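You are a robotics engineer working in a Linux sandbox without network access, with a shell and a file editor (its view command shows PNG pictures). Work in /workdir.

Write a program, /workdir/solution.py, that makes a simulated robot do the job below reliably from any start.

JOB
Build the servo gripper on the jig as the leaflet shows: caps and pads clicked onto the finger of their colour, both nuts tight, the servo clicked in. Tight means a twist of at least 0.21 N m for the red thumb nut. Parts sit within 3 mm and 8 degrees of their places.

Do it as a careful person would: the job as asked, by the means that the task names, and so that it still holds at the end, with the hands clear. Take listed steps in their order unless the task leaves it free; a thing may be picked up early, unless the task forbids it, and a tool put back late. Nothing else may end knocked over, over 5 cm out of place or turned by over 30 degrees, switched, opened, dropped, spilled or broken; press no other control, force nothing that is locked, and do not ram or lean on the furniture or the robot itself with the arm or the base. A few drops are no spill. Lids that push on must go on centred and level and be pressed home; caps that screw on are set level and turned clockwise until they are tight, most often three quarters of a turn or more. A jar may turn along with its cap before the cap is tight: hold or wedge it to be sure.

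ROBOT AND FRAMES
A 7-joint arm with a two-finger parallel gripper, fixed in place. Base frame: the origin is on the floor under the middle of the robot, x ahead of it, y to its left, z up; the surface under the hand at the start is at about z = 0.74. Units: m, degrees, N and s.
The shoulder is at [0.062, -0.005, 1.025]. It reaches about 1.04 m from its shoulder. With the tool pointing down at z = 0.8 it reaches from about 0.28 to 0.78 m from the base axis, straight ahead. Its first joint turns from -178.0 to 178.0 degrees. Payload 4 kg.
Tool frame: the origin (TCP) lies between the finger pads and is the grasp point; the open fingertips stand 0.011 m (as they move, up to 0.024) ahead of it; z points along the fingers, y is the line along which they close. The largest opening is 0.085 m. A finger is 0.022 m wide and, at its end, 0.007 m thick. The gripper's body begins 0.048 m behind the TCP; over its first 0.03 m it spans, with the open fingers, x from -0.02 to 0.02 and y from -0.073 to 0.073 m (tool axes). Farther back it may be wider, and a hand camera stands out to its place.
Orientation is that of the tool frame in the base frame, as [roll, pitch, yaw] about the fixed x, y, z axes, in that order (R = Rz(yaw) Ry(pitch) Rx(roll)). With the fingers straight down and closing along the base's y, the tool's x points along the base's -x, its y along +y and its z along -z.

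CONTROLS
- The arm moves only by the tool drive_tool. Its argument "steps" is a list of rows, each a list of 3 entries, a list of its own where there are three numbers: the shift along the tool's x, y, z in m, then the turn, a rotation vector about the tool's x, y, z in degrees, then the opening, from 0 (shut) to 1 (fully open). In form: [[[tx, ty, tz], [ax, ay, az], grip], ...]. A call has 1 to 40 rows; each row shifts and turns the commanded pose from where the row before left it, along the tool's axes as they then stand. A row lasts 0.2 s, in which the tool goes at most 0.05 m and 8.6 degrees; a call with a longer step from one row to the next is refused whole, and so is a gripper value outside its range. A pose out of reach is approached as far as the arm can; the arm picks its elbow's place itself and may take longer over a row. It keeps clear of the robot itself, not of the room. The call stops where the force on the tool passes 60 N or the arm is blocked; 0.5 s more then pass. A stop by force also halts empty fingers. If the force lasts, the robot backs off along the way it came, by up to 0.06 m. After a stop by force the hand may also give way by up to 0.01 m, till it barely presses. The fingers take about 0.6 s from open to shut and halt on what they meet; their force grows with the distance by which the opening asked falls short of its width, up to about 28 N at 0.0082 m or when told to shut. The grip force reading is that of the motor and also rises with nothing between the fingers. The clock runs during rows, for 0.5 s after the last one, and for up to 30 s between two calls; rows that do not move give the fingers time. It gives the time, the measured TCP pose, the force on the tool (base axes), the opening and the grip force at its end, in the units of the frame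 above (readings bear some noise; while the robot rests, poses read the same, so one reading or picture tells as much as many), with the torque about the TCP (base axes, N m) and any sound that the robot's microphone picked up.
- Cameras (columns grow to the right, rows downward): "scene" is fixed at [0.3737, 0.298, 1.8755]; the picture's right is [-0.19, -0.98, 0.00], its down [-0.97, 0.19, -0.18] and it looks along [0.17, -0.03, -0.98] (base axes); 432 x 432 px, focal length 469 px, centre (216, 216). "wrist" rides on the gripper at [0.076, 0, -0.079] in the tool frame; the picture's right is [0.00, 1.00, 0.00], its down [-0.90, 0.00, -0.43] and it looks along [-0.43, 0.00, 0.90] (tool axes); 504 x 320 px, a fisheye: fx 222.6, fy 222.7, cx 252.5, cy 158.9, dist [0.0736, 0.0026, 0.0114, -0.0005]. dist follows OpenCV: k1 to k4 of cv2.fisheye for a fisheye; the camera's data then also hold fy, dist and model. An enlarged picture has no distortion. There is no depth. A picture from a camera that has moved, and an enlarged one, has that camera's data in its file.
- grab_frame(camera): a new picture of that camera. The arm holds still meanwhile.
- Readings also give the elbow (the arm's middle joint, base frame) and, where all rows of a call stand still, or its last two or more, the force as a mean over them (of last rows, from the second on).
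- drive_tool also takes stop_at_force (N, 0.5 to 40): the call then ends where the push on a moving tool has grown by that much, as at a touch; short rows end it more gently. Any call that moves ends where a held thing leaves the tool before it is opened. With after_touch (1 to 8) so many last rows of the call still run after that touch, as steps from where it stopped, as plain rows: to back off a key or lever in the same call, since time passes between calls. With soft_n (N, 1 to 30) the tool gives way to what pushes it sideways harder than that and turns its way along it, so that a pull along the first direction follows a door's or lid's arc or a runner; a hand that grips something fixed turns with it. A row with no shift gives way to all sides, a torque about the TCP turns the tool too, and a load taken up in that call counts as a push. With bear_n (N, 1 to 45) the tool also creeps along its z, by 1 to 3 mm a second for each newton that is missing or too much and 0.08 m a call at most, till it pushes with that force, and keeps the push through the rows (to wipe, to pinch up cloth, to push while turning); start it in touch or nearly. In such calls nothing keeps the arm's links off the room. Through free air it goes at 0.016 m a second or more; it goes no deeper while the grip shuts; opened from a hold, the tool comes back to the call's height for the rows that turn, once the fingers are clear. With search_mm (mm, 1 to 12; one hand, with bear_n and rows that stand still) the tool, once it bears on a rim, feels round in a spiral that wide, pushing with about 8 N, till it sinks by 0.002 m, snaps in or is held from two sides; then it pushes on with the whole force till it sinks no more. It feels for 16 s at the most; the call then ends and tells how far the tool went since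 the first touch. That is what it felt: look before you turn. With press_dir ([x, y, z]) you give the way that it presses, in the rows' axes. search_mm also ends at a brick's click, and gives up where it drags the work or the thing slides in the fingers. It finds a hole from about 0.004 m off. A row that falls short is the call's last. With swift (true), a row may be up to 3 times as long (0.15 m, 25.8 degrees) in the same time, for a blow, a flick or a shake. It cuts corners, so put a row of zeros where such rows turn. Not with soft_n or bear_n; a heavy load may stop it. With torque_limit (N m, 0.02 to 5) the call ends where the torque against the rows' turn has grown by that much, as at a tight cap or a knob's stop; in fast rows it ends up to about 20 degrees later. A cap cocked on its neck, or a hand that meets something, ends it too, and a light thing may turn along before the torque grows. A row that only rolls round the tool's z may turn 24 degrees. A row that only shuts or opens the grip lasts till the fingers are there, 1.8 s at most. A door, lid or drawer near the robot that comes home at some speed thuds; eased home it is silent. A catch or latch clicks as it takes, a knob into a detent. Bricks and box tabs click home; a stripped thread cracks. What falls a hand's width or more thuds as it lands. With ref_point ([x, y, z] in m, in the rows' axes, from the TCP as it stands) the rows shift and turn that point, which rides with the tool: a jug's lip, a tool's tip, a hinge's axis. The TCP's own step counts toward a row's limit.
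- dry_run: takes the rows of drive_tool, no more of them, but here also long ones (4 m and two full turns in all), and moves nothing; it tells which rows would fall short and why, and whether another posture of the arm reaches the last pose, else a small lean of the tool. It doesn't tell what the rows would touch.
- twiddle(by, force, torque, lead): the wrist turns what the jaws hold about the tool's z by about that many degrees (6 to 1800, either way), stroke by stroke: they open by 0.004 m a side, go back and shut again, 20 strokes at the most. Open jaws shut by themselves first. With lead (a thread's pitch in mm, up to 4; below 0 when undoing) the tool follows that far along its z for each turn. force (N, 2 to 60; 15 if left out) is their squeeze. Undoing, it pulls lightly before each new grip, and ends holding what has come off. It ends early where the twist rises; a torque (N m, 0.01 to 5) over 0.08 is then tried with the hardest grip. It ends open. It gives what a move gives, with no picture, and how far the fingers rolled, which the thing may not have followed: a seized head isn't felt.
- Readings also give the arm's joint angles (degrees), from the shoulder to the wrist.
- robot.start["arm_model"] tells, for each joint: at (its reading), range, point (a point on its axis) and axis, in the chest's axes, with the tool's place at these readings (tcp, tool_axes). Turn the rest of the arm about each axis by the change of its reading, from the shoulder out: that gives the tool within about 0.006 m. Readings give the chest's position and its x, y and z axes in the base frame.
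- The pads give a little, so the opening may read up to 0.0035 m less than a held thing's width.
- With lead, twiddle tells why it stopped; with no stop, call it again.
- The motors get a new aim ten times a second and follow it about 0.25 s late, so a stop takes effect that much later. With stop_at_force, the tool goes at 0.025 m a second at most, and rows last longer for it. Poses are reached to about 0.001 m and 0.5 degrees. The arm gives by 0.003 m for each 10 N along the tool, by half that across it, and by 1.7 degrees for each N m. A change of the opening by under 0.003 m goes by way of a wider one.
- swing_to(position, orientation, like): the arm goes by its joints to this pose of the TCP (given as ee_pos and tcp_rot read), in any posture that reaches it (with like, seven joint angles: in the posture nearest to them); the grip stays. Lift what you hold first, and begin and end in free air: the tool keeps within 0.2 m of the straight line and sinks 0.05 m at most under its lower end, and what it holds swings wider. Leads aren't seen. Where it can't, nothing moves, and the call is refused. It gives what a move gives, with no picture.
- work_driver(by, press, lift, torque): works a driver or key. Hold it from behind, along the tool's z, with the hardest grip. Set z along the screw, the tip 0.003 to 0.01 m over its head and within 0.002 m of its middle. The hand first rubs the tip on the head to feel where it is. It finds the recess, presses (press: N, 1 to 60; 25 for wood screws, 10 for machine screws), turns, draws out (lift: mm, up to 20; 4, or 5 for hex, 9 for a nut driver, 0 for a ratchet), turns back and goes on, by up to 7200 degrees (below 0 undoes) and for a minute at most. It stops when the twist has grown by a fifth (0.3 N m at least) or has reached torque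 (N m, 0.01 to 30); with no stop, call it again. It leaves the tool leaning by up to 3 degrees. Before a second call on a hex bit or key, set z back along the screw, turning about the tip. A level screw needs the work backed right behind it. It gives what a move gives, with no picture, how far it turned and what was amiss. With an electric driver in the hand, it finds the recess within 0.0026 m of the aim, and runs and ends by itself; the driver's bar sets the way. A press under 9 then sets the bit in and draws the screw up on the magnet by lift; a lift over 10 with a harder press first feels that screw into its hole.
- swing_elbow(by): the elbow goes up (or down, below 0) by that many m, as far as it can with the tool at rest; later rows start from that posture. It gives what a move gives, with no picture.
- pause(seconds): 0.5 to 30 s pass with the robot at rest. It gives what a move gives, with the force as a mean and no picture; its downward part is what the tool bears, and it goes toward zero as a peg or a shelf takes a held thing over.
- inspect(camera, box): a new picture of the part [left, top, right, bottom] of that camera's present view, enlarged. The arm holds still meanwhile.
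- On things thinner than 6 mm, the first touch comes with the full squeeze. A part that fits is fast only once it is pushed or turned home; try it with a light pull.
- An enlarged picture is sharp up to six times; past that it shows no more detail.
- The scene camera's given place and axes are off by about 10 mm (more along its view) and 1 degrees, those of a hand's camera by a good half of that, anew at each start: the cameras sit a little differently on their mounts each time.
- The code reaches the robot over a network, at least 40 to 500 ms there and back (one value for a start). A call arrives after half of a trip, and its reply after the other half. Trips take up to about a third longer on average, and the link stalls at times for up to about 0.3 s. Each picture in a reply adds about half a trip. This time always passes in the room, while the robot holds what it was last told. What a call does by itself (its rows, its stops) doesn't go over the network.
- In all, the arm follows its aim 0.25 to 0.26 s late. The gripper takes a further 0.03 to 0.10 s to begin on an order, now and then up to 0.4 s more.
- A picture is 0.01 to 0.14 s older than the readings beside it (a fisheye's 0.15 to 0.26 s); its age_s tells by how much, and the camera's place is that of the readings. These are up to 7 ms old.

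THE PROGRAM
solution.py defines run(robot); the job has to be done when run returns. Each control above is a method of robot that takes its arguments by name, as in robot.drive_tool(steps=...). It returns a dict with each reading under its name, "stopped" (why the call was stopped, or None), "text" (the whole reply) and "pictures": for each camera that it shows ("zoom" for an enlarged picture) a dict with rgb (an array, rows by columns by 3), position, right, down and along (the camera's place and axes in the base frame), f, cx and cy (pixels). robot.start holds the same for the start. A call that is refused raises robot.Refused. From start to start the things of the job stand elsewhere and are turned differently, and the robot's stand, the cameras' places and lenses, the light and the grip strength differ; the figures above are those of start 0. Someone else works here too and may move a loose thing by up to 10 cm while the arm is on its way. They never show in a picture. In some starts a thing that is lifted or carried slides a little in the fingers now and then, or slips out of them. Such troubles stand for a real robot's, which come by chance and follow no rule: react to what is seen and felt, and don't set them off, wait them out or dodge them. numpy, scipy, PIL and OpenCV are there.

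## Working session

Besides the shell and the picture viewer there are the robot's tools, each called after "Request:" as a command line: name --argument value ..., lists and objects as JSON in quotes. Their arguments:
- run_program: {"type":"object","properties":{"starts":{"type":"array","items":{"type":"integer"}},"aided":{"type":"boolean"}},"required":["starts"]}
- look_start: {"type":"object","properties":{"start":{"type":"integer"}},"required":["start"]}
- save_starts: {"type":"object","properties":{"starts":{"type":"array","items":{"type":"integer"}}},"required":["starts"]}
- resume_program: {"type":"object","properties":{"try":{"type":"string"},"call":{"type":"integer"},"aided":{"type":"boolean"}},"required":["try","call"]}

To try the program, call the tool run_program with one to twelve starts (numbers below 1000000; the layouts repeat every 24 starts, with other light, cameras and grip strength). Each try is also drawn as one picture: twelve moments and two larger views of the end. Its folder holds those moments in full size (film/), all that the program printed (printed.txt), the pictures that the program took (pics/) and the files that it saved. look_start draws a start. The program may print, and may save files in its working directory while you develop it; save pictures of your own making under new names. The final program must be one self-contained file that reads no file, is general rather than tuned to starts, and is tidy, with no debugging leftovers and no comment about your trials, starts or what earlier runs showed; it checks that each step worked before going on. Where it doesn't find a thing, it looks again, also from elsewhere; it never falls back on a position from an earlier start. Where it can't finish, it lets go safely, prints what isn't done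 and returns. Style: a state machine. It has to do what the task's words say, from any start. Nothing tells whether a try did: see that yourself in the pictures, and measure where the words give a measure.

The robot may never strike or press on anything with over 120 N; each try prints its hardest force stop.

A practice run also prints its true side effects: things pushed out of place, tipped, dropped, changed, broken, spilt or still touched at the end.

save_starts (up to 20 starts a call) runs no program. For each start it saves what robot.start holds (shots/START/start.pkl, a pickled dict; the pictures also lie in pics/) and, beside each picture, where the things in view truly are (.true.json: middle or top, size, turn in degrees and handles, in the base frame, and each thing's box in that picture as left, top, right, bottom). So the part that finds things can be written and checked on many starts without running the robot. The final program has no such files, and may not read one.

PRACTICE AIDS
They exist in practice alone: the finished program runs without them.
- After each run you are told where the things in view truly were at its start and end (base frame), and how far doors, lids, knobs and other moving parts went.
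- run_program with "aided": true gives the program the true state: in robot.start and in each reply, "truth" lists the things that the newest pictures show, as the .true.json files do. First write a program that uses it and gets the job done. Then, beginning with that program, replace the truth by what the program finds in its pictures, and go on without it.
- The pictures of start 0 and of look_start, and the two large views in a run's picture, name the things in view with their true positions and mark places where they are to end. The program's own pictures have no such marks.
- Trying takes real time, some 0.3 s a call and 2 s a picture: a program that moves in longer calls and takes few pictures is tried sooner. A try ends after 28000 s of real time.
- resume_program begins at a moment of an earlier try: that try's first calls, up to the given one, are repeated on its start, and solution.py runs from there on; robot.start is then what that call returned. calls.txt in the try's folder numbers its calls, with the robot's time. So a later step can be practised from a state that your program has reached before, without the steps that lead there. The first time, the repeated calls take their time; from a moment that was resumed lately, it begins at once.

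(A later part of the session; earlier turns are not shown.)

```bash
cd /workdir; cat src/i_build.py
```

```text
# ---------------------------------------------------------------- the state machine

SURVEY_HEIGHT = TABLE_Z + 290
SURVEY_SPOTS = [(0, 150), (-300, 180), (-280, -60), (0, -120), (270, -60), (280, 180)]
CALIBRATION_VIEWS = [(0, 24, 290, 12, 125), (100, 0, 260, 20, 125), (0, 0, 280, 25, 125), (-100, 0, 260, 20, 125),
                     (-55, 0, 160, 25, 75)]
SEARCH_SPOTS = [(x, y) for x in (-450, -300, -150, 0, 170, 340) for y in (-110, 50, 210)]
ABOVE_PINS = 12.0
STROKE, PITCH, TIGHT = 300.0, 1.0, 0.3
MOST_ATTEMPTS, MOST_TROUBLES, MOST_STROKES = 16, 8, 14


class Builder:
    """Each state is a method that returns the next state, or None at the end."""

    def __init__(self, robot):
        self.arm = Arm(robot)
        self.model = self.arm.model
        self.camera = Camera(robot, self.arm)
        self.todo = list(LEAFLET)
        self.frames, self.doubts = {}, []
        self.bench = self.grasp = self.trouble = None
        self.begin_step()

    def begin_step(self):
        self.tried, self.unsearched, self.last_seen = [], list(SEARCH_SPOTS), None
        self.suspects, self.examined, self.fallen = [], [], False
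        self.attempts = self.troubles = 0

    def run(self):
        state = self.find_jig
        while state:
            try:
                state = state()
            except (Trouble, self.arm.robot.Refused) as trouble:
                self.trouble, self.troubles = trouble, self.troubles + 1
                if self.troubles > MOST_TROUBLES + 2:
                    state = self.report
                elif self.troubles > MOST_TROUBLES or self.bench is None:
                    state = self.give_up
                else:
                    state = self.lost if isinstance(trouble, Dropped) else self.recover

    # ------------------------------------------------------------ getting to know the place

    def find_jig(self):
        start = self.model.azimuth(self.arm.pose[:3, 3])
        for offset in (0, 45, -45, 90, -90):
            azimuth = start + offset
            pose = frame((*self.model.shoulder[:2] + 400 * direction(azimuth), SURVEY_HEIGHT + 10),
                         pointing_down(azimuth, 15))
            if offset or not self.arm.swing(pose):
                self.arm.move(pose)
            for guess in jig_guesses(self.camera.wide(190)):
                if self.model.radius(guess[:3, 3]) < 750:
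                    view = self.camera.look(carry(guess, at_height(box((0, 0), 110, 140), 0)))
                    for yaw in (0, 180):
                        trace = trace_jig(view, guess @ flat(0, 0, 0, yaw) @ flat(*-JIG.middle))
                        if trace:
                            self.frames["jig"] = flat(*trace[0][:2, 3], TABLE_Z + JIG_HEIGHT, yaw_of(trace[0]))
                            return self.calibrate
        raise Trouble("the jig isn't found")

    def calibrate(self):
        jig, views, traces = self.frames["jig"], [], []
        middle = carry(jig, JIG.middle)
        for twist, lean, distance, slant, half in CALIBRATION_VIEWS:
            pose = self.camera.pose_to_see(middle, distance, self.model.azimuth(middle) + twist, lean, slant)
            if self.model.posture(pose) is None or self.arm.move(pose, ease=3):
                continue
            self.arm.rest()
            view = self.camera.look(carry(jig, at_height(box(JIG.middle[:2], min(half, 95), half), 0)))
            self.camera.average_mount(view)
            trace = trace_jig(view, jig)
            if trace:
                views.append(view)
                traces.append(trace[1])
                if len(views) >= 3:
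                    self.camera.error, jig, miss = calibrate(views, traces, jig)
        if len(views) < 3 or miss > 0.3:
            raise Trouble("the camera can't be calibrated on the jig")
        self.frames["jig"], self.palette = jig, Palette(views[0], jig)
        return self.survey

    def vantage(self, spot, height=SURVEY_HEIGHT - TABLE_Z):
        """A pose, high above everything, from which the camera has a spot of the table in view."""
        azimuth = self.model.azimuth(spot)
        lean = np.clip((self.model.radius(spot) - 400) / 12, 0, 28)
        pose = self.camera.pose_to_see(spot, height + 100, azimuth, lean, 10)
        radius = np.clip(self.model.radius(pose[:3, 3]), 300, 640)
        return frame((*self.model.shoulder[:2] + radius * direction(azimuth), TABLE_Z + height), pose[:3, :3])

    def survey(self):
        jig, views = self.frames["jig"], []
        self.arm.move(raised(self.arm.aim, 120))
        for spot in SURVEY_SPOTS:
            self.arm.move(self.vantage(carry(jig, (*spot, -JIG_HEIGHT))))
            self.arm.rest()
            views.append(self.camera.wide(160))
        self.bench = Bench(jig, self.palette, views)
        self.planner = Planner(self.model, self.bench)
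        return self.choose

    # ------------------------------------------------------------ taking a part

    @property
    def target(self):
        return self.frames[self.step.on] @ self.step.place

    def travel(self, goal, load=None):
        first, *level = self.planner.way(self.arm, goal, load)
        up = self.arm.line(self.arm.aim, first, 30, ease=1) if first[2, 3] > self.arm.aim[2, 3] + 1 else []
        stopped = self.arm.follow(up + level + self.arm.line(level[-1], goal, 30, ease=2))
        if stopped:
            raise Trouble(stopped)

    def unwind(self):
        """Brings the arm, with the hand empty, back to its usual posture."""
        azimuth = self.model.azimuth(self.frames["jig"][:3, 3])
        place = (*self.model.shoulder[:2] + 400 * direction(azimuth), SURVEY_HEIGHT + 10)
        self.travel(frame(place, pointing_down(azimuth + self.arm.twist)))
        if not any(self.arm.swing(frame(place, pointing_down(azimuth, lean))) for lean in (0, 25, 45)):
            raise Trouble("the arm can't get back to its usual posture")
        return self.choose

    def choose(self):
        if not self.todo:
            return self.finish
        if self.arm.wound_up:
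            return self.unwind
        self.step = self.todo[0]
        if self.suspects:
            return self.examine
        things = [thing for thing in self.bench.loose if thing.kind is self.step.kind and not self.fallen]
        plans = [(self.planner.grasp(thing, self.target, self.tried), thing) for thing in things]
        plans = [(grasp, thing) for grasp, thing in plans if grasp]
        if not plans:
            return self.search
        self.grasp, self.thing = min(plans, key=lambda plan: plan[0].cost - 100 * min(plan[1].score, 0.8)
                                     + apart(plan[1].pose, self.target) / 100)
        return self.approach

    def search(self):
        """Looks at one more patch of the table, beginning where the part was last seen."""
        if not self.unsearched:
            self.trouble = f"no {self.step.kind.name} is found that the hand can take"
            return self.give_up
        jig = self.frames["jig"]
        start = carry(inverse(jig), self.arm.aim[:3, 3] if self.last_seen is None else self.last_seen)[:2]
        spot = min(self.unsearched, key=lambda spot: np.linalg.norm(spot - start))
        self.unsearched.remove(spot)
        self.arm.opening = FULL_OPENING
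        self.travel(self.vantage(carry(jig, (*spot, -JIG_HEIGHT)), 220))
        return self.look_round

    def look_round(self):
        """Notes what lies below the camera, and where the part may lie if it isn't seen standing upright."""
        bench, kind, before = self.bench, self.step.kind, list(self.bench.loose)
        self.arm.rest()
        view = self.camera.wide(130)
        new = [thing for thing in bench.take_in(view) if thing.kind.colour == kind.colour
               and not any(old.kind is thing.kind and old.overlaps(thing) for old in before)]
        if self.fallen or not any(thing.kind is kind for thing in new):
            bench.loose = [thing for thing in bench.loose if thing not in new]
            spot = view.ground(view.centre, TABLE_Z)[0]
            finds = Fall([Sight(view, bench, kind, spot)], bench, spot, 350).finds(5)
            start = spot if self.last_seen is None else self.last_seen
            self.suspects = sorted((thing for thing in finds if thing.score > 0.15),
                                   key=lambda thing: np.linalg.norm(thing.core - start) / 400 - thing.score)
        return self.choose

    def examine(self):
        """Looks at a suspect place from several sides, to learn whether and how the part lies there."""
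        kind, spot, sights = self.step.kind, self.suspects.pop(0).core, []
        if any(np.linalg.norm((spot - other)[:2]) < 15 for other in self.examined):
            return self.choose
        self.examined.append(spot)
        for view in self.views_of(spot, 1.2 * kind.radius + 25):
            sights.append(Sight(view, self.bench, kind, spot))
        if len(sights) < 2:
            return self.choose
        thing, = Fall(sights, self.bench, spot, int(2 * kind.radius + 80)).finds(1)
        if thing.score < 0.25:
            return self.choose
        self.thing, self.suspects, self.examined, self.last_seen = thing, [], [], thing.core
        tilt = angle_between(thing.pose[:3, 2], UP)
        self.fallen = tilt > (20 if kind.radius < 30 else 4) or thing.pose[2, 3] > TABLE_Z + 4
        if self.fallen:
            return self.rescue
        thing.pose = flat(*thing.centre[:2], TABLE_Z, yaw_of(thing.pose)) @ flat(*-kind.middle)
        self.bench.loose.append(thing)
        return self.choose

    def views_of(self, spot, reach):
        """Pictures of all that is within reach of a spot, from up to three sides."""
        self.arm.opening = FULL_OPENING
        for pose in self.planner.viewpoints(self.camera, spot, 160 + self.step.kind.radius):
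            self.travel(pose)
            self.arm.rest()
            yield self.camera.look(spot + reach * np.vstack([np.eye(3)[:2], -np.eye(3)[:2]]))

    def rescue(self):
        """Prepares to take a fallen part to a free place and stand it up there."""
        self.count_attempt()
        self.suspects = [self.thing]
        self.grasp = self.planner.rescue(self.thing, self.tried)
        if self.grasp is None:
            raise Trouble(f"the fallen {self.thing.kind.name} can't be gripped")
        return self.pick

    def count_attempt(self):
        self.attempts += 1
        if self.attempts > MOST_ATTEMPTS:
            self.troubles = MOST_TROUBLES
            raise Trouble(f"the {self.step.kind.name} can't be taken and fitted")

    def approach(self):
        """Looks at the part again from close above it."""
        bench, expected = self.bench, self.thing
        self.count_attempt()
        self.arm.opening, self.last_seen = FULL_OPENING, expected.centre
        self.travel(self.grasp.hover)
        self.arm.rest()
        view = self.camera.look(carry(expected.pose, expected.kind.corners(30)))
        bench.loose.remove(expected)
        things = [thing for thing in bench.take_in(view)
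                  if thing.kind is expected.kind and np.linalg.norm(thing.centre - expected.centre) < 30]
        self.thing = min(things or [expected], key=lambda thing: np.linalg.norm(thing.centre - expected.centre))
        self.thing.pose, share = settle(view, self.thing)
        bench.loose = [thing for thing in bench.loose if thing is not self.thing]
        if share < (0.4 if things else 0.55):
            bench.take_in(self.camera.wide(170))
            return self.choose
        bench.loose = [thing for thing in bench.loose if not thing.overlaps(self.thing)] + [self.thing]
        self.grasp = self.planner.grasp(self.thing, self.target, self.tried)
        if self.grasp is None:
            return self.choose
        return self.pick if apart(self.grasp.hover, self.arm.aim) < 25 else self.approach

    def pick(self):
        arm, grasp, thing = self.arm, self.grasp, self.thing
        arm.opening = grasp.opening
        self.travel(grasp.hover)
        x, y, z = carry(grasp.grip, thing.kind.skin[:, :3]).T
        top = z[(np.abs(x) < 12) & (np.abs(y) > grasp.hold.width / 2 - 3)].min(initial=tip_depth(grasp.opening) - 8)
        above = grasp.pose @ flat(0, 0, top - tip_depth(grasp.opening) - 6)
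        touched = arm.feel(above, 5, 5)
        if not touched:
            arm.trim(above, 1.0)
            touched = arm.feel(grasp.pose, 4, 2.5) and np.linalg.norm(arm.pose[:3, 3] - grasp.pose[:3, 3]) > 2.5
        if not touched:
            arm.grip(0)
        if touched or not grasp.hold.width - 5 < arm.gap < grasp.hold.width + (3 if grasp.builds else 15):
            self.tried.append(grasp.pose)
            arm.grip(grasp.opening)
            arm.move(grasp.hover)
            return self.choose
        self.bench.loose = [other for other in self.bench.loose if other is not thing]
        off = (inverse(grasp.pose) @ arm.pose)[:3, 3]
        self.grip, self.misses, arm.loaded = flat(-off[0], 0, -off[2]) @ grasp.grip, 0, True
        arm.move(raised(arm.aim, 30), 8, 0)
        return self.carry_over if grasp.builds else self.park

    def park(self):
        """Puts the part down where it is easy to grip."""
        arm, kind = self.arm, self.step.kind
        tool = self.planner.parking(kind, self.grasp.hold, self.grip, arm.aim, self.target)
        self.travel(raised(tool, 30), (kind, self.grip))
        if not arm.feel(raised(tool, 4), 4, 5):
            arm.feel(raised(tool, -2), 3, 1.5)
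        arm.grip(arm.gap + 14)
        arm.move(arm.aim @ flat(0, 0, -HOVER), 25)
        place = tool @ self.grip
        if self.fallen or tilt_of(place) > 5:
            self.fallen, self.suspects = True, [Thing(kind, place)]
            self.last_seen, self.unsearched = self.suspects[0].core, list(SEARCH_SPOTS)
        else:
            self.bench.loose.append(Thing(kind, flat(*place[:2, 3], TABLE_Z, yaw_of(place)), 0.8))
        return self.choose

    # ------------------------------------------------------------ fitting it

    def carry_over(self):
        cost, self.place, self.play = self.planner.seat(self.step.kind, self.grasp.hold, self.grip, self.target)
        self.travel(raised(self.place @ inverse(self.grip), self.step.lead + ABOVE_PINS), (self.step.kind, self.grip))
        return self.align

    def align(self):
        """Measures how the part sits in the fingers."""
        kind = self.step.kind
        self.arm.rest()
        view = self.camera.look(carry(self.arm.pose @ self.grip, kind.corners(12)))
        self.grip, share = held_pose(view, kind, self.grip)
        self.seat = self.place @ inverse(self.grip)
        if tilt_of(self.seat) > 8:
            raise Trouble(f"the {kind.name} has slid too far in the fingers")
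        return self.insert

    def height(self):
        """How far the held part still is above its place."""
        return self.arm.pose[2, 3] - self.seat[2, 3]

    def insert(self):
        arm, step = self.arm, self.step
        arm.heard = ""
        above = raised(self.seat, step.lead + 2)
        if not arm.feel(above, 3, 2.5):
            arm.trim(above, 0.6)
            if not arm.feel(raised(self.seat, step.lead - 3.5), 6, 1.2) and step.fit != "screw":
                if arm.force[2] < 3 or self.height() < step.lead - 2.2:
                    arm.feel(raised(self.seat, -2), 8, 2)
        elif self.height() > step.lead + 3.5:
            raise Trouble(f"the {step.kind.name} touches too early")
        self.misses += 1
        if self.misses % 2 == 0 and self.height() > 3 and step.fit != "screw":
            arm.follow([arm.aim] * 3, bear_n=10, search_mm=4)
        if self.height() < (step.lead + 0.5 if step.fit == "screw" else 3):
            return {"loose": self.release, "click": self.click, "screw": self.screw}[step.fit]
        arm.move(raised(arm.aim, self.seat[2, 3] + step.lead + ABOVE_PINS - arm.aim[2, 3]), 5)
        if self.misses >= 4:
            raise Trouble(f"the {step.kind.name} doesn't go in")
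        return self.align

    def click(self):
        """Presses the part home till it is heard to snap."""
        arm = self.arm
        for depth, force in ((10, 20), (25, 35)):
            arm.feel(raised(self.seat, -depth), force, 1.5)
            if "snap" in arm.heard or "click" in arm.heard:
                return self.release
        raise Trouble(f"the {self.step.kind.name} doesn't click in")

    def screw(self):
        """Runs the nut down, stroke by stroke, till it bears on the cover."""
        arm, width, turned = self.arm, self.grasp.hold.width, 0
        for _ in range(MOST_STROKES):
            sweep = STROKE / 2 + arm.joints[6]
            bears = arm.roll(sweep, np.clip(self.height(), 0, sweep / 360 * PITCH), torque_limit=0.12)
            turned += 0 if bears else sweep
            arm.grip(width + 8)
            if bears and turned > 180 * self.step.lead / PITCH:
                arm.roll(30 * round(arm.joints[6] / 30 - 1) or 30)
                return self.tighten
            arm.roll(-STROKE)
            arm.grip(width - 3.5)
            if arm.gap < width - 2.8:
                raise Dropped("the nut has come off its stud")
        self.doubts.append("a thumb nut doesn't run down")
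        return self.release

    def tighten(self):
        arm = self.arm
        for _ in range(3):
            reply = arm.call("twiddle", by=300, force=15, torque=TIGHT, lead=PITCH)
            arm.opening = arm.gap
            if "rose to the torque" in reply["text"]:
                return self.release
        self.doubts.append("a thumb nut isn't tight")
        return self.release

    def release(self):
        arm = self.arm
        arm.move(raised(arm.aim, max(0, arm.pose[2, 3] - arm.aim[2, 3])), 3, 0)
        arm.grip(self.grasp.hold.width + 2 * max(self.play, 2))
        arm.move(raised(arm.aim, 60), 15)
        return self.check

    def check(self):
        """Makes sure that the part has stayed in its place, if need be from other sides too."""
        kind, placed = self.step.kind, Thing(self.step.kind, self.place)
        self.arm.grip(FULL_OPENING)
        first = self.camera.look(carry(self.place, kind.corners(12)))
        for view in chain([first], self.views_of(placed.core, kind.radius + 15)):
            pose, share = locate(view, kind, self.place)
            if share > 0.45 and apart(pose, self.place) < 2.5:
                self.frames[kind.name] = pose if share > 0.5 and apart(pose, self.place) < 1.2 else self.place
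                break
        else:
            if self.step.fit == "loose":
                raise Dropped(f"the {kind.name} hasn't stayed in its place")
            self.doubts.append(f"the {kind.name} isn't seen in its place")
        self.bench.built.append(placed)
        self.todo.pop(0)
        self.begin_step()
        return self.choose

    # ------------------------------------------------------------ troubles and the end

    def lost(self):
        """Looks for a part that has left the fingers."""
        arm = self.arm
        self.last_seen, self.unsearched = carry(arm.pose @ self.grip, self.step.kind.middle), list(SEARCH_SPOTS)
        self.fallen, self.suspects, self.examined = True, [], []
        arm.grip(arm.opening)
        arm.move(raised(arm.aim, 50))
        arm.opening = FULL_OPENING
        self.travel(self.vantage(np.r_[self.last_seen[:2], TABLE_Z], 200))
        return self.look_round

    def recover(self):
        """Rises clear of whatever stopped the step, puts down what is held and begins the step anew."""
        arm = self.arm
        arm.move(raised(arm.aim, 30), 10)
        if abs(arm.joints[6]) > MOST_TWIST - 10:
            arm.roll(25 * np.sign(arm.joints[6]), rate=8)
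        if self.grasp:
            self.tried.append(self.grasp.pose)
        return self.park if arm.loaded else self.choose

    def give_up(self):
        arm = self.arm
        if arm.loaded:
            arm.feel(raised(arm.aim, TABLE_Z - arm.aim[2, 3]), 4, 5)
            arm.grip(arm.gap + 10)
        arm.move(raised(arm.aim, max(0, SURVEY_HEIGHT - 100 - arm.aim[2, 3])), 15)
        return self.report

    def finish(self):
        self.travel(self.vantage(self.frames["jig"][:3, 3]))
        return self.report

    def report(self):
        if self.todo:
            print(f"Stopped: {self.trouble}. Not fitted: {', '.join(step.kind.name for step in self.todo)}.")
        elif self.doubts:
            print(f"All parts are on, but: {'; '.join(self.doubts)}.")
        else:
            print("The gripper is built.")


def run(robot):
    Builder(robot).run()
```

```bash
cd /workdir; cat src/a_base.py src/b_parts.py
```

```text
"""Builds the servo gripper on its jig.

The hand camera finds the jig and is calibrated on the jig's printed outlines. Each part is then
found by its colour and shape, gripped, measured in the fingers, lowered onto its pins under force
control and checked in place. A state machine (class Builder) leads through these steps.

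Lengths are in mm and angles in degrees; poses are 4 x 4 matrices. The jig's frame lies on the jig's
top, under the middle of the palm, with x toward the orange finger and y toward the fingertips.
"""
from dataclasses import dataclass, field
from functools import cached_property
from itertools import chain

import cv2
import numpy as np
from scipy import ndimage
from scipy.optimize import least_squares
from scipy.spatial import ConvexHull, cKDTree
from scipy.spatial.transform import Rotation

TABLE_Z = 740.0


# ---------------------------------------------------------------- geometry

def frame(position=(0, 0, 0), rotation=np.eye(3)):
    pose = np.eye(4)
    pose[:3, :3], pose[:3, 3] = rotation, position
    return pose


def turn(*vector):
    return Rotation.from_rotvec(np.array(vector, float), degrees=True).as_matrix()


def turn_of(rotation):
    return Rotation.from_matrix(rotation[:3, :3]).as_rotvec(degrees=True)


def flat(x, y, z, yaw=0.0):
    return frame((x, y, z), turn(0, 0, yaw))


def nudge(step):
    """The pose of a shift and a rotation vector, given as six numbers."""
    return frame(step[:3], turn(*step[3:6]))


def nudges(steps):
    poses = np.tile(np.eye(4), (len(steps), 1, 1))
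    poses[:, :3, 3], poses[:, :3, :3] = steps[:, :3], Rotation.from_rotvec(steps[:, 3:], degrees=True).as_matrix()
    return poses


def raised(pose, height):
    return flat(0, 0, height) @ pose


def inverse(pose):
    return frame(-pose[:3, :3].T @ pose[:3, 3], pose[:3, :3].T)


def carry(pose, points):
    return np.asarray(points, float) @ pose[:3, :3].T + pose[:3, 3]


def carry_all(poses, points):
    """The x, y and z of the points, one row for each pose."""
    moved = (poses[:, :3, :3].reshape(-1, 3) @ points.T).reshape(len(poses), 3, -1) + poses[:, :3, 3:]
    return moved[:, 0], moved[:, 1], moved[:, 2]


def wrap(angle, period=360.0):
    return (angle + period / 2) % period - period / 2


def heading(vector):
    return np.degrees(np.arctan2(vector[1], vector[0]))


def direction(angle):
    return np.stack([np.cos(np.radians(angle)), np.sin(np.radians(angle))], -1)


def yaw_of(pose):
    return heading(pose[:2, 0])


def angle_between(a, b):
    return np.degrees(np.arccos(np.clip(a @ b, -1, 1)))


def tilt_of(pose):
    return np.degrees(np.arccos(np.clip(abs(pose[2, 2]), 0, 1)))


def apart(a, b):
    """The distance between two poses, seen from above."""
    return np.linalg.norm(a[:2, 3] - b[:2, 3])


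def at_height(points, z):
    return np.c_[points, np.full(len(points), float(z))]


def pointing_down(yaw, lean=0.0, bank=0.0):
    """Tool axes with the camera toward yaw; a lean tips the fingers that way too, a bank raises the tool's y."""
    return turn(0, 0, yaw) @ np.diag([1.0, -1.0, -1.0]) @ turn(-bank, 0, 0) @ turn(0, lean, 0)


def tool_yaw(pose):
    return heading(pose[:2, 1]) + 90


def arc(centre, radius, start, end, step=10):
    count = int(np.ceil(abs(end - start) / step)) + 1
    return np.asarray(centre, float) + radius * direction(np.linspace(start, end, count))


def circle(centre, radius):
    return arc(centre, radius, 0, 360)[:-1]


def box(centre, half_x, half_y, radius=0.0):
    corners = [(1, 1), (-1, 1), (-1, -1), (1, -1)]
    if radius == 0:
        return np.array(corners) * (half_x, half_y) + np.asarray(centre, float)
    inner = np.array(corners) * (half_x - radius, half_y - radius) + centre
    return np.vstack([arc(c, radius, 90 * i, 90 * i + 90) for i, c in enumerate(inner)])


def band(spine, radius):
    """The outline, counter-clockwise, of all that lies within radius of a polyline."""
    outline = []
    for line in (np.array(spine, float), np.array(spine, float)[::-1]):
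        sides = [heading(b - a) - 90 for a, b in zip(line, line[1:])]
        for joint, before, after in zip(line[1:], sides, sides[1:]):
            bend = wrap(after - before)
            if bend > 0:
                outline.append(arc(joint, radius, before, before + bend))
            else:
                outline.append([joint + radius / np.cos(np.radians(bend / 2)) * direction(before + bend / 2)])
        outline.append(arc(line[-1], radius, sides[-1], sides[-1] + 180))
    return np.vstack(outline)


def mirrored(outline):
    return (np.asarray(outline, float) * (-1, 1))[::-1]


def lattice(*ranges):
    return np.stack(np.meshgrid(*ranges, indexing="ij"), -1).reshape(-1, len(ranges)).astype(float)


def rim(outline, spacing, shift=0.0):
    """Evenly spaced points round an outline."""
    loop = np.vstack([outline, outline[:1]])
    length = np.r_[0, np.cumsum(np.linalg.norm(np.diff(loop, axis=0), axis=1))]
    places = np.linspace(0, length[-1], max(8, int(length[-1] / spacing)), endpoint=False) + spacing / 2 + shift
    return np.stack([np.interp(places % length[-1], length, loop[:, k]) for k in (0, 1)], 1)


def along(outline, z, spacing, corners=False):
    """Points round a counter-clockwise outline and their outward normals, with or without those at corners."""
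    chord = rim(outline, spacing, 0.5) - rim(outline, spacing, -0.5)
    span = np.linalg.norm(chord, axis=1)
    normals = np.c_[chord[:, 1], -chord[:, 0]] / span[:, None]
    kept = corners | (span > 0.985)
    return at_height(rim(outline, spacing), z)[kept], at_height(normals, 0)[kept]


# ---------------------------------------------------------------- the parts and their places

UP = np.array([0, 0, 1.0])
PAINTS = [None, "white", "", "hole"]


@dataclass
class Solid:
    """An upright prism. colour: None where it is that of the part, "" for bare metal. sharp: it shows its edges."""
    outline: np.ndarray
    low: float
    high: float
    colour: str = None
    sharp: bool = True


@dataclass
class Hold:
    """A way to grip a part: where, across which direction (None: any), how wide, and the fingertips' height.

    builds: the part can be fitted so. middle: the height of the middle of the gripped faces.
    """
    point: tuple
    across: float
    width: float
    height: float
    cost: float = 0.0
    builds: bool = True
    middle: float = 5.0


@dataclass(eq=False)
class Kind:
    """A sort of part, standing on z = 0.

    rims: the outline and the height of each hole's mouth. period: its symmetry about z, in degrees.
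    reversible: it is the same upside down.
    """
    name: str
    colour: str
    solids: list
    holds: list
    rims: list = field(default_factory=list)
    period: float = 360.0
    reversible: bool = False

    def __post_init__(self):
        self.height = max(solid.high for solid in self.solids)
        self.outline = self.solids[0].outline
        self.middle = np.r_[(self.outline.min(0) + self.outline.max(0)) / 2, 0]
        self.radius = np.linalg.norm(self.outline - self.middle[:2], axis=1).max()
        self.relief = np.zeros((2 * int(4 * self.radius + 8),) * 2, np.float32)
        self.underside = np.full_like(self.relief, np.inf)
        for solid in self.solids:
            if solid.low > 0 or solid is self.solids[0]:
                cv2.fillPoly(self.relief, [self.cells(solid.outline)], solid.high)
        for solid in sorted(self.solids, key=lambda solid: -solid.low):
            cv2.fillPoly(self.underside, [self.cells(solid.outline)], solid.low)
        inner = lattice(*[np.arange(-self.radius, self.radius, 5)] * 2) + self.middle[:2]
        tops = np.vstack([np.c_[inner, self.top(inner)]]
                         + [at_height(rim(s.outline, 2), z) for s in self.solids for z in np.arange(s.high, s.low, -7)])
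        self.cloud = tops[tops[:, 2] > 0]

    def cells(self, points):
        cells = np.rint(4 * (points[..., :2] - self.middle[:2]) + len(self.relief) / 2)
        return np.clip(cells, 0, len(self.relief) - 1).astype(np.int32)

    def top(self, points):
        """The part's height at these points of its own frame; 0 beside it."""
        cells = self.cells(points)
        return self.relief[cells[..., 1], cells[..., 0]]

    def contains(self, points):
        cells = self.cells(points)
        return (points[:, 2] < self.top(points)) & (points[:, 2] > self.underside[cells[:, 1], cells[:, 0]])

    def bares(self, points, normals):
        return self.contains(points - 0.45 * normals) & ~self.contains(points + 0.45 * normals)

    @cached_property
    def skin(self):
        """One row for each square mm of the surface, shuffled: point, normal and index into PAINTS."""
        rows = []
        for solid in self.solids:
            inner = lattice(*map(np.arange, solid.outline.min(0) + 0.5, solid.outline.max(0)))
            sides, outward = along(solid.outline, 0, 1, True)
            faces = [(at_height(inner, solid.low), -UP), (at_height(inner, solid.high), UP)]
            faces += [(sides + z * UP, outward) for z in np.arange(solid.low + 0.5, solid.high)]
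            for points, normals in faces:
                face = np.c_[points, normals + 0 * points, np.full(len(points), PAINTS.index(solid.colour))]
                rows.append(face[self.bares(points, normals)])
        rows = np.random.default_rng(0).permutation(np.vstack(rows)).astype(np.float32)
        for outline, z in self.rims:
            mouth = cv2.fillPoly(np.zeros_like(self.relief), [self.cells(outline)], 1)[tuple(self.cells(rows).T[::-1])]
            rows[(mouth > 0) & (np.abs(rows[:, 2] - z) < 0.1), 6] = PAINTS.index("hole")
        return rows

    @cached_property
    def core(self):
        return self.skin[:, :3].mean(0)

    @cached_property
    def rests(self):
        """The directions of the part's frame that can point up while it lies on a level surface."""
        corners = np.vstack([at_height(s.outline, z) for s in self.solids for z in (s.low, s.high)])
        planes = ConvexHull(corners - self.core).equations
        feet = -planes[:, 3:] * planes[:, :3]
        return -planes[(feet @ planes[:, :3].T + planes[:, 3]).max(1) < 0.01, :3]

    @cached_property
    def creases(self):
        """One row for each piece of an edge, shuffled: its middle, its extent and the normals of both faces."""
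        rows = []
        for solid in (solid for solid in self.solids if solid.sharp):
            for z, face in ((solid.low, -UP), (solid.high, UP)):
                points, outward = along(solid.outline, z, 1, True)
                other = np.where(self.bares(points - 0.5 * outward, face)[:, None], face, outward)
                rows.append(np.c_[points, np.cross(UP, outward), outward, other][self.bares(points - face, outward)])
            if cv2.isContourConvex(np.float32(solid.outline)):
                sides = np.cross(at_height(np.roll(solid.outline, -1, 0) - solid.outline, 0), UP)
                sides /= np.linalg.norm(sides, axis=1)[:, None]
                rows += [np.c_[at_height(solid.outline, z), 3 * UP + 0 * sides, sides, np.roll(sides, 1, 0)]
                         for z in np.arange(solid.low + 1.5, solid.high, 3)]
        for outline, z in self.rims:
            points, outward = along(outline, z, 1)
            face = (UP if z > 1 else -UP) + 0 * points
            rows.append(np.c_[points, np.cross(UP, outward), face, face])
        return np.random.default_rng(0).permutation(np.vstack(rows)).astype(np.float32)

    def alike(self, pose):
        """The poses, the more upright one first, in which the part is the same as in this one."""
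        poses = [pose, pose @ frame((0, 0, self.height), turn(180, 0, 0))] if self.reversible else [pose]
        return sorted(poses, key=lambda pose: -pose[2, 2])

    def corners(self, margin=0.0):
        low, high = self.outline.min(0) - margin, self.outline.max(0) + margin
        return np.array([(x, y, z) for x in (low[0], high[0]) for y in (low[1], high[1]) for z in (0, self.height)])


@dataclass
class Step:
    """A part and its place in the frame of what it sits on. lead: how far it slides on. fit: how it is fixed."""
    kind: Kind
    place: np.ndarray
    lead: float
    on: str = "jig"
    fit: str = "loose"


JIG_HEIGHT = 8.0
JIG_PLATE = box((0, 30), 105, 135)
JIG_PINS = [(0, 25), (-15, -60), (79.3, 47.5), (-79.3, 47.5), (62.3, 96.5), (-62.3, 96.5)]
FINGER_ORIGIN = np.array([79.3, 22.5])
FINGER_SPINE = np.array([(0, 0), (0, 50), (-34, 98), (-34, 124)], float)
PINION_AXIS = (7.66, -35.7)
POCKET = (7.66, -24.7)
STUDS = [(0, 80), (0, -80)]


def teeth(angles, flank):
    """The outline of gear teeth; flank holds pairs of radius and half width, from the root out."""
    tooth = np.array([(r, -w) for r, w in flank] + [(r, w) for r, w in flank[::-1]])
    return np.vstack([tooth @ turn(0, 0, angle)[:2, :2].T for angle in angles])


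def holes(centres, radius, z):
    return [(circle(centre, radius), z) for centre in centres]


def pin(centre, radius, top, collar=None):
    """A steel pin that stands on a part 10 mm thick."""
    collars = [Solid(circle(centre, collar), 10, 10.5, "white")] if collar else []
    return collars + [Solid(circle(centre, radius), 10, top, "")]


def finger(colour, side):
    flip = np.array([side, 1])
    spine = FINGER_SPINE * flip
    slant = heading(spine[2] - spine[1])
    solids = [Solid(band(spine, 10), 0, 10), Solid(box(flip * (-34, 116), 3, 9), 10, 25)]
    solids += pin(spine[0], 4, 28, 7) + pin(spine[1], 4, 28, 7)
    holds = [Hold(spine[1] + way * direction(slant), slant + 90, 20, 1.5, cost)
             for way, cost in ((17, 0), (28, 2), (40, 5))]
    holds += [Hold((0, way), 0, 20, 1.5, cost) for way, cost in ((33, 1), (18, 5))]
    holds += [Hold(spine[1], None, 8, 12.5, 10, False, 19)]
    return Kind(colour + " finger", colour, solids, holds, holes([(0, 25), (-17 * side, 74)], 3.7, 10))


def gear_arm(colour, way, angles):
    end = 65 * direction(way)
    rim = teeth(angles, [(16.7, 1.85), (20, 1.45), (22, 0.55)])
    outline = np.vstack([arc(end, 9, way - 90, way + 90), arc((0, 0), 16.8, way + 32.4, angles[0] - 6.5), rim,
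                         arc((0, 0), 16.8, angles[-1] + 6.5, way + 360 - 32.4)])
    holds = [Hold(reach * direction(way), way + 90, 18, 1.5, cost) for reach, cost in ((32, 0), (42, 2), (52, 6))]
    holds += [Hold((0, 0), way + 90 + off, 43, 1.5, 10, False) for off in (-30, 0, 30)]
    return Kind(colour + " gear arm", colour, [Solid(outline, 0, 10)], holds, holes([(0, 0), end], 4.8, 10))


def cap(colour):
    solids = [Solid(circle((0, 0), 8), 0.3, 12.2), Solid(circle((0, 0), 5.8), 12.2, 13.8, sharp=False)]
    return Kind(colour + " cap", colour, solids, [Hold((0, 0), None, 16, 2.5, middle=6)], holes([(0, 0)], 4.3, 0.3), 0)


def pad(colour):
    solids = [Solid(box((0, 0), 8, 14), 0, 17.4), Solid(box((0, 0), 7.4, 13.4), 17.4, 20.8)]
    holds = [Hold((0, 0), *grip, middle=10) for grip in ((0, 16, 5), (0, 16, 11.5, 4), (90, 28, 5, 5))]
    return Kind(colour + " pad", colour, solids, holds, [(box((0, 0), 3.3, 9.3), 0)], 180)


PLATE = box((0, 0), 28, 93, 8)
PALM = Kind("palm", "black",
            [Solid(PLATE, 0, 10)] + pin(PINION_AXIS, 3, 28, 6) + pin(STUDS[0], 3, 38) + pin(STUDS[1], 3, 38)
            + [solid for x in (-20.4, 20.4) for y in (-5, 45) for solid in pin((x, y), 4, 21.5, 7)],
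            [Hold((0, y), 0, 56, 1.5, abs(y) / 6) for y in (0, -18, 18, -32, 32)]
            + [Hold((0, -5), 0, 48.8, 12, 10, False, 16)], holes(JIG_PINS[:2], 3.9, 10))
LINK = Kind("link", "white", [Solid(band([(-32.5, 0), (32.5, 0)], 9), 0, 10)],
            [Hold((x, 0), 90, 18, 1.5, abs(x) / 5) for x in (0, -12, 12, -22, 22)],
            [hole for z in (0, 10) for hole in holes([(-32.5, 0), (32.5, 0)], 4.8, z)], 180, True)
PINION = Kind("pinion", "brass",
              [Solid(teeth(85.5 + 36 * np.arange(10), [(9.2, 1.8), (11.7, 1.6), (14.5, 0.6)]), 0, 10),
               Solid(circle((0, 0), 7), 10, 19)],
              [Hold((0, 0), None, 14, 11.5, middle=15), Hold((0, 0), None, 28.5, 1.5, 3, False)],
              holes([(0, 0)], 4, 19) + holes([(0, 0)], 3.5, 0), 36)
SPACER = Kind("spacer", "white", [Solid(circle((0, 0), 7.9), 0.3, 12, "")], [Hold((0, 0), None, 16, 2.5, middle=6)],
              holes([(0, 0)], 4.2, 12) + holes([(0, 0)], 4.2, 0.3), 0, True)
COVER = Kind("cover", "blue",
             [Solid(PLATE, 0, 8), Solid(box(POCKET, 17.5, 26.5), 8, 14), Solid(box(POCKET, 14.5, 23.5)[::-1], 8, 8)],
             [Hold((0, y), 0, 56, 1.2, abs(y + 3) / 6) for y in (-3, -20, 14, -35, 30)]
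             + [Hold(POCKET, 90, 53, 9, 10, False, 11)], holes(STUDS, 3.9, 8) + holes([PINION_AXIS], 8.4, 8))
FLUTES = np.tile([14, 14, 12.75, 12.75], 12)[:, None] * direction(7.5 * np.arange(48) - 3.75)
NUT = Kind("thumb nut", "red", [Solid(FLUTES, 3.3, 16), Solid(circle((0, 0), 8), 0, 3.3)],
           [Hold((0, 0), None, 27.5, 6.5, middle=10)], holes([(0, 0)], 4, 16) + holes([(0, 0)], 3.5, 0), 30)
CASE = box((0, 0), 14, 23, 2)
SERVO = Kind("servo", "black", [Solid(CASE, 1, 15.5), Solid(CASE, 15.5, 23.5, "white"), Solid(CASE, 23.5, 35),
                                Solid(circle((0, -11), 10.5), 35, 39, "white")],
             [Hold((0, 0), 0, 28, 15, middle=18), Hold((0, 0), 90, 46, 15, 4, middle=18)])
FINGERS = {"green": finger("green", -1), "orange": finger("orange", 1)}
GEAR_ARMS = {"green": gear_arm("green", 155, 236.25 + 22.5 * np.arange(9)),
             "orange": gear_arm("orange", 25, 112.5 + 22.5 * np.arange(10))}
CAPS = {colour: cap(colour) for colour in FINGERS}
PADS = {colour: pad(colour) for colour in FINGERS}
KINDS = [PALM, COVER, *FINGERS.values(), *GEAR_ARMS.values(), LINK, SERVO, NUT, PINION, *PADS.values(),
         *CAPS.values(), SPACER]
JIG = Kind("jig", "white", [Solid(JIG_PLATE, 0, JIG_HEIGHT)]
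           + [Solid(circle(place, 3), JIG_HEIGHT, JIG_HEIGHT + 8, "") for place in JIG_PINS], [])

SIDES = {"green": -1, "orange": 1}
LEAFLET = [
    Step(PALM, flat(0, 0, 0), 8),
    *[Step(FINGERS[c], flat(79.3 * s, 22.5, 0), 8) for c, s in SIDES.items()],
    *[Step(GEAR_ARMS[c], flat(20.4 * s, -5, 10.5), 17.5, "palm") for c, s in SIDES.items()],
    Step(PINION, flat(*PINION_AXIS, 10.5), 17.5, "palm"),
    *[Step(LINK, flat(49.85 * s, 58.75, 10.5, 25 * s), 17.5, "palm") for s in SIDES.values()],
    *[Step(PADS[c], flat(-34 * s, 116, 10), 15, c + " finger", "click") for c, s in SIDES.items()],
    *[Step(CAPS[c], flat(0, y, 20.5), 7.5, c + " finger", "click") for c in SIDES for y in (0, 50)],
    *[Step(SPACER, flat(*stud, 10), 28, "palm") for stud in STUDS],
    Step(COVER, flat(0, 0, 22), 16, "palm"),
    *[Step(NUT, flat(*stud, 30), 8, "palm", "screw") for stud in STUDS],
    Step(SERVO, flat(*POCKET, 8), 6, "cover", "click"),
]
```

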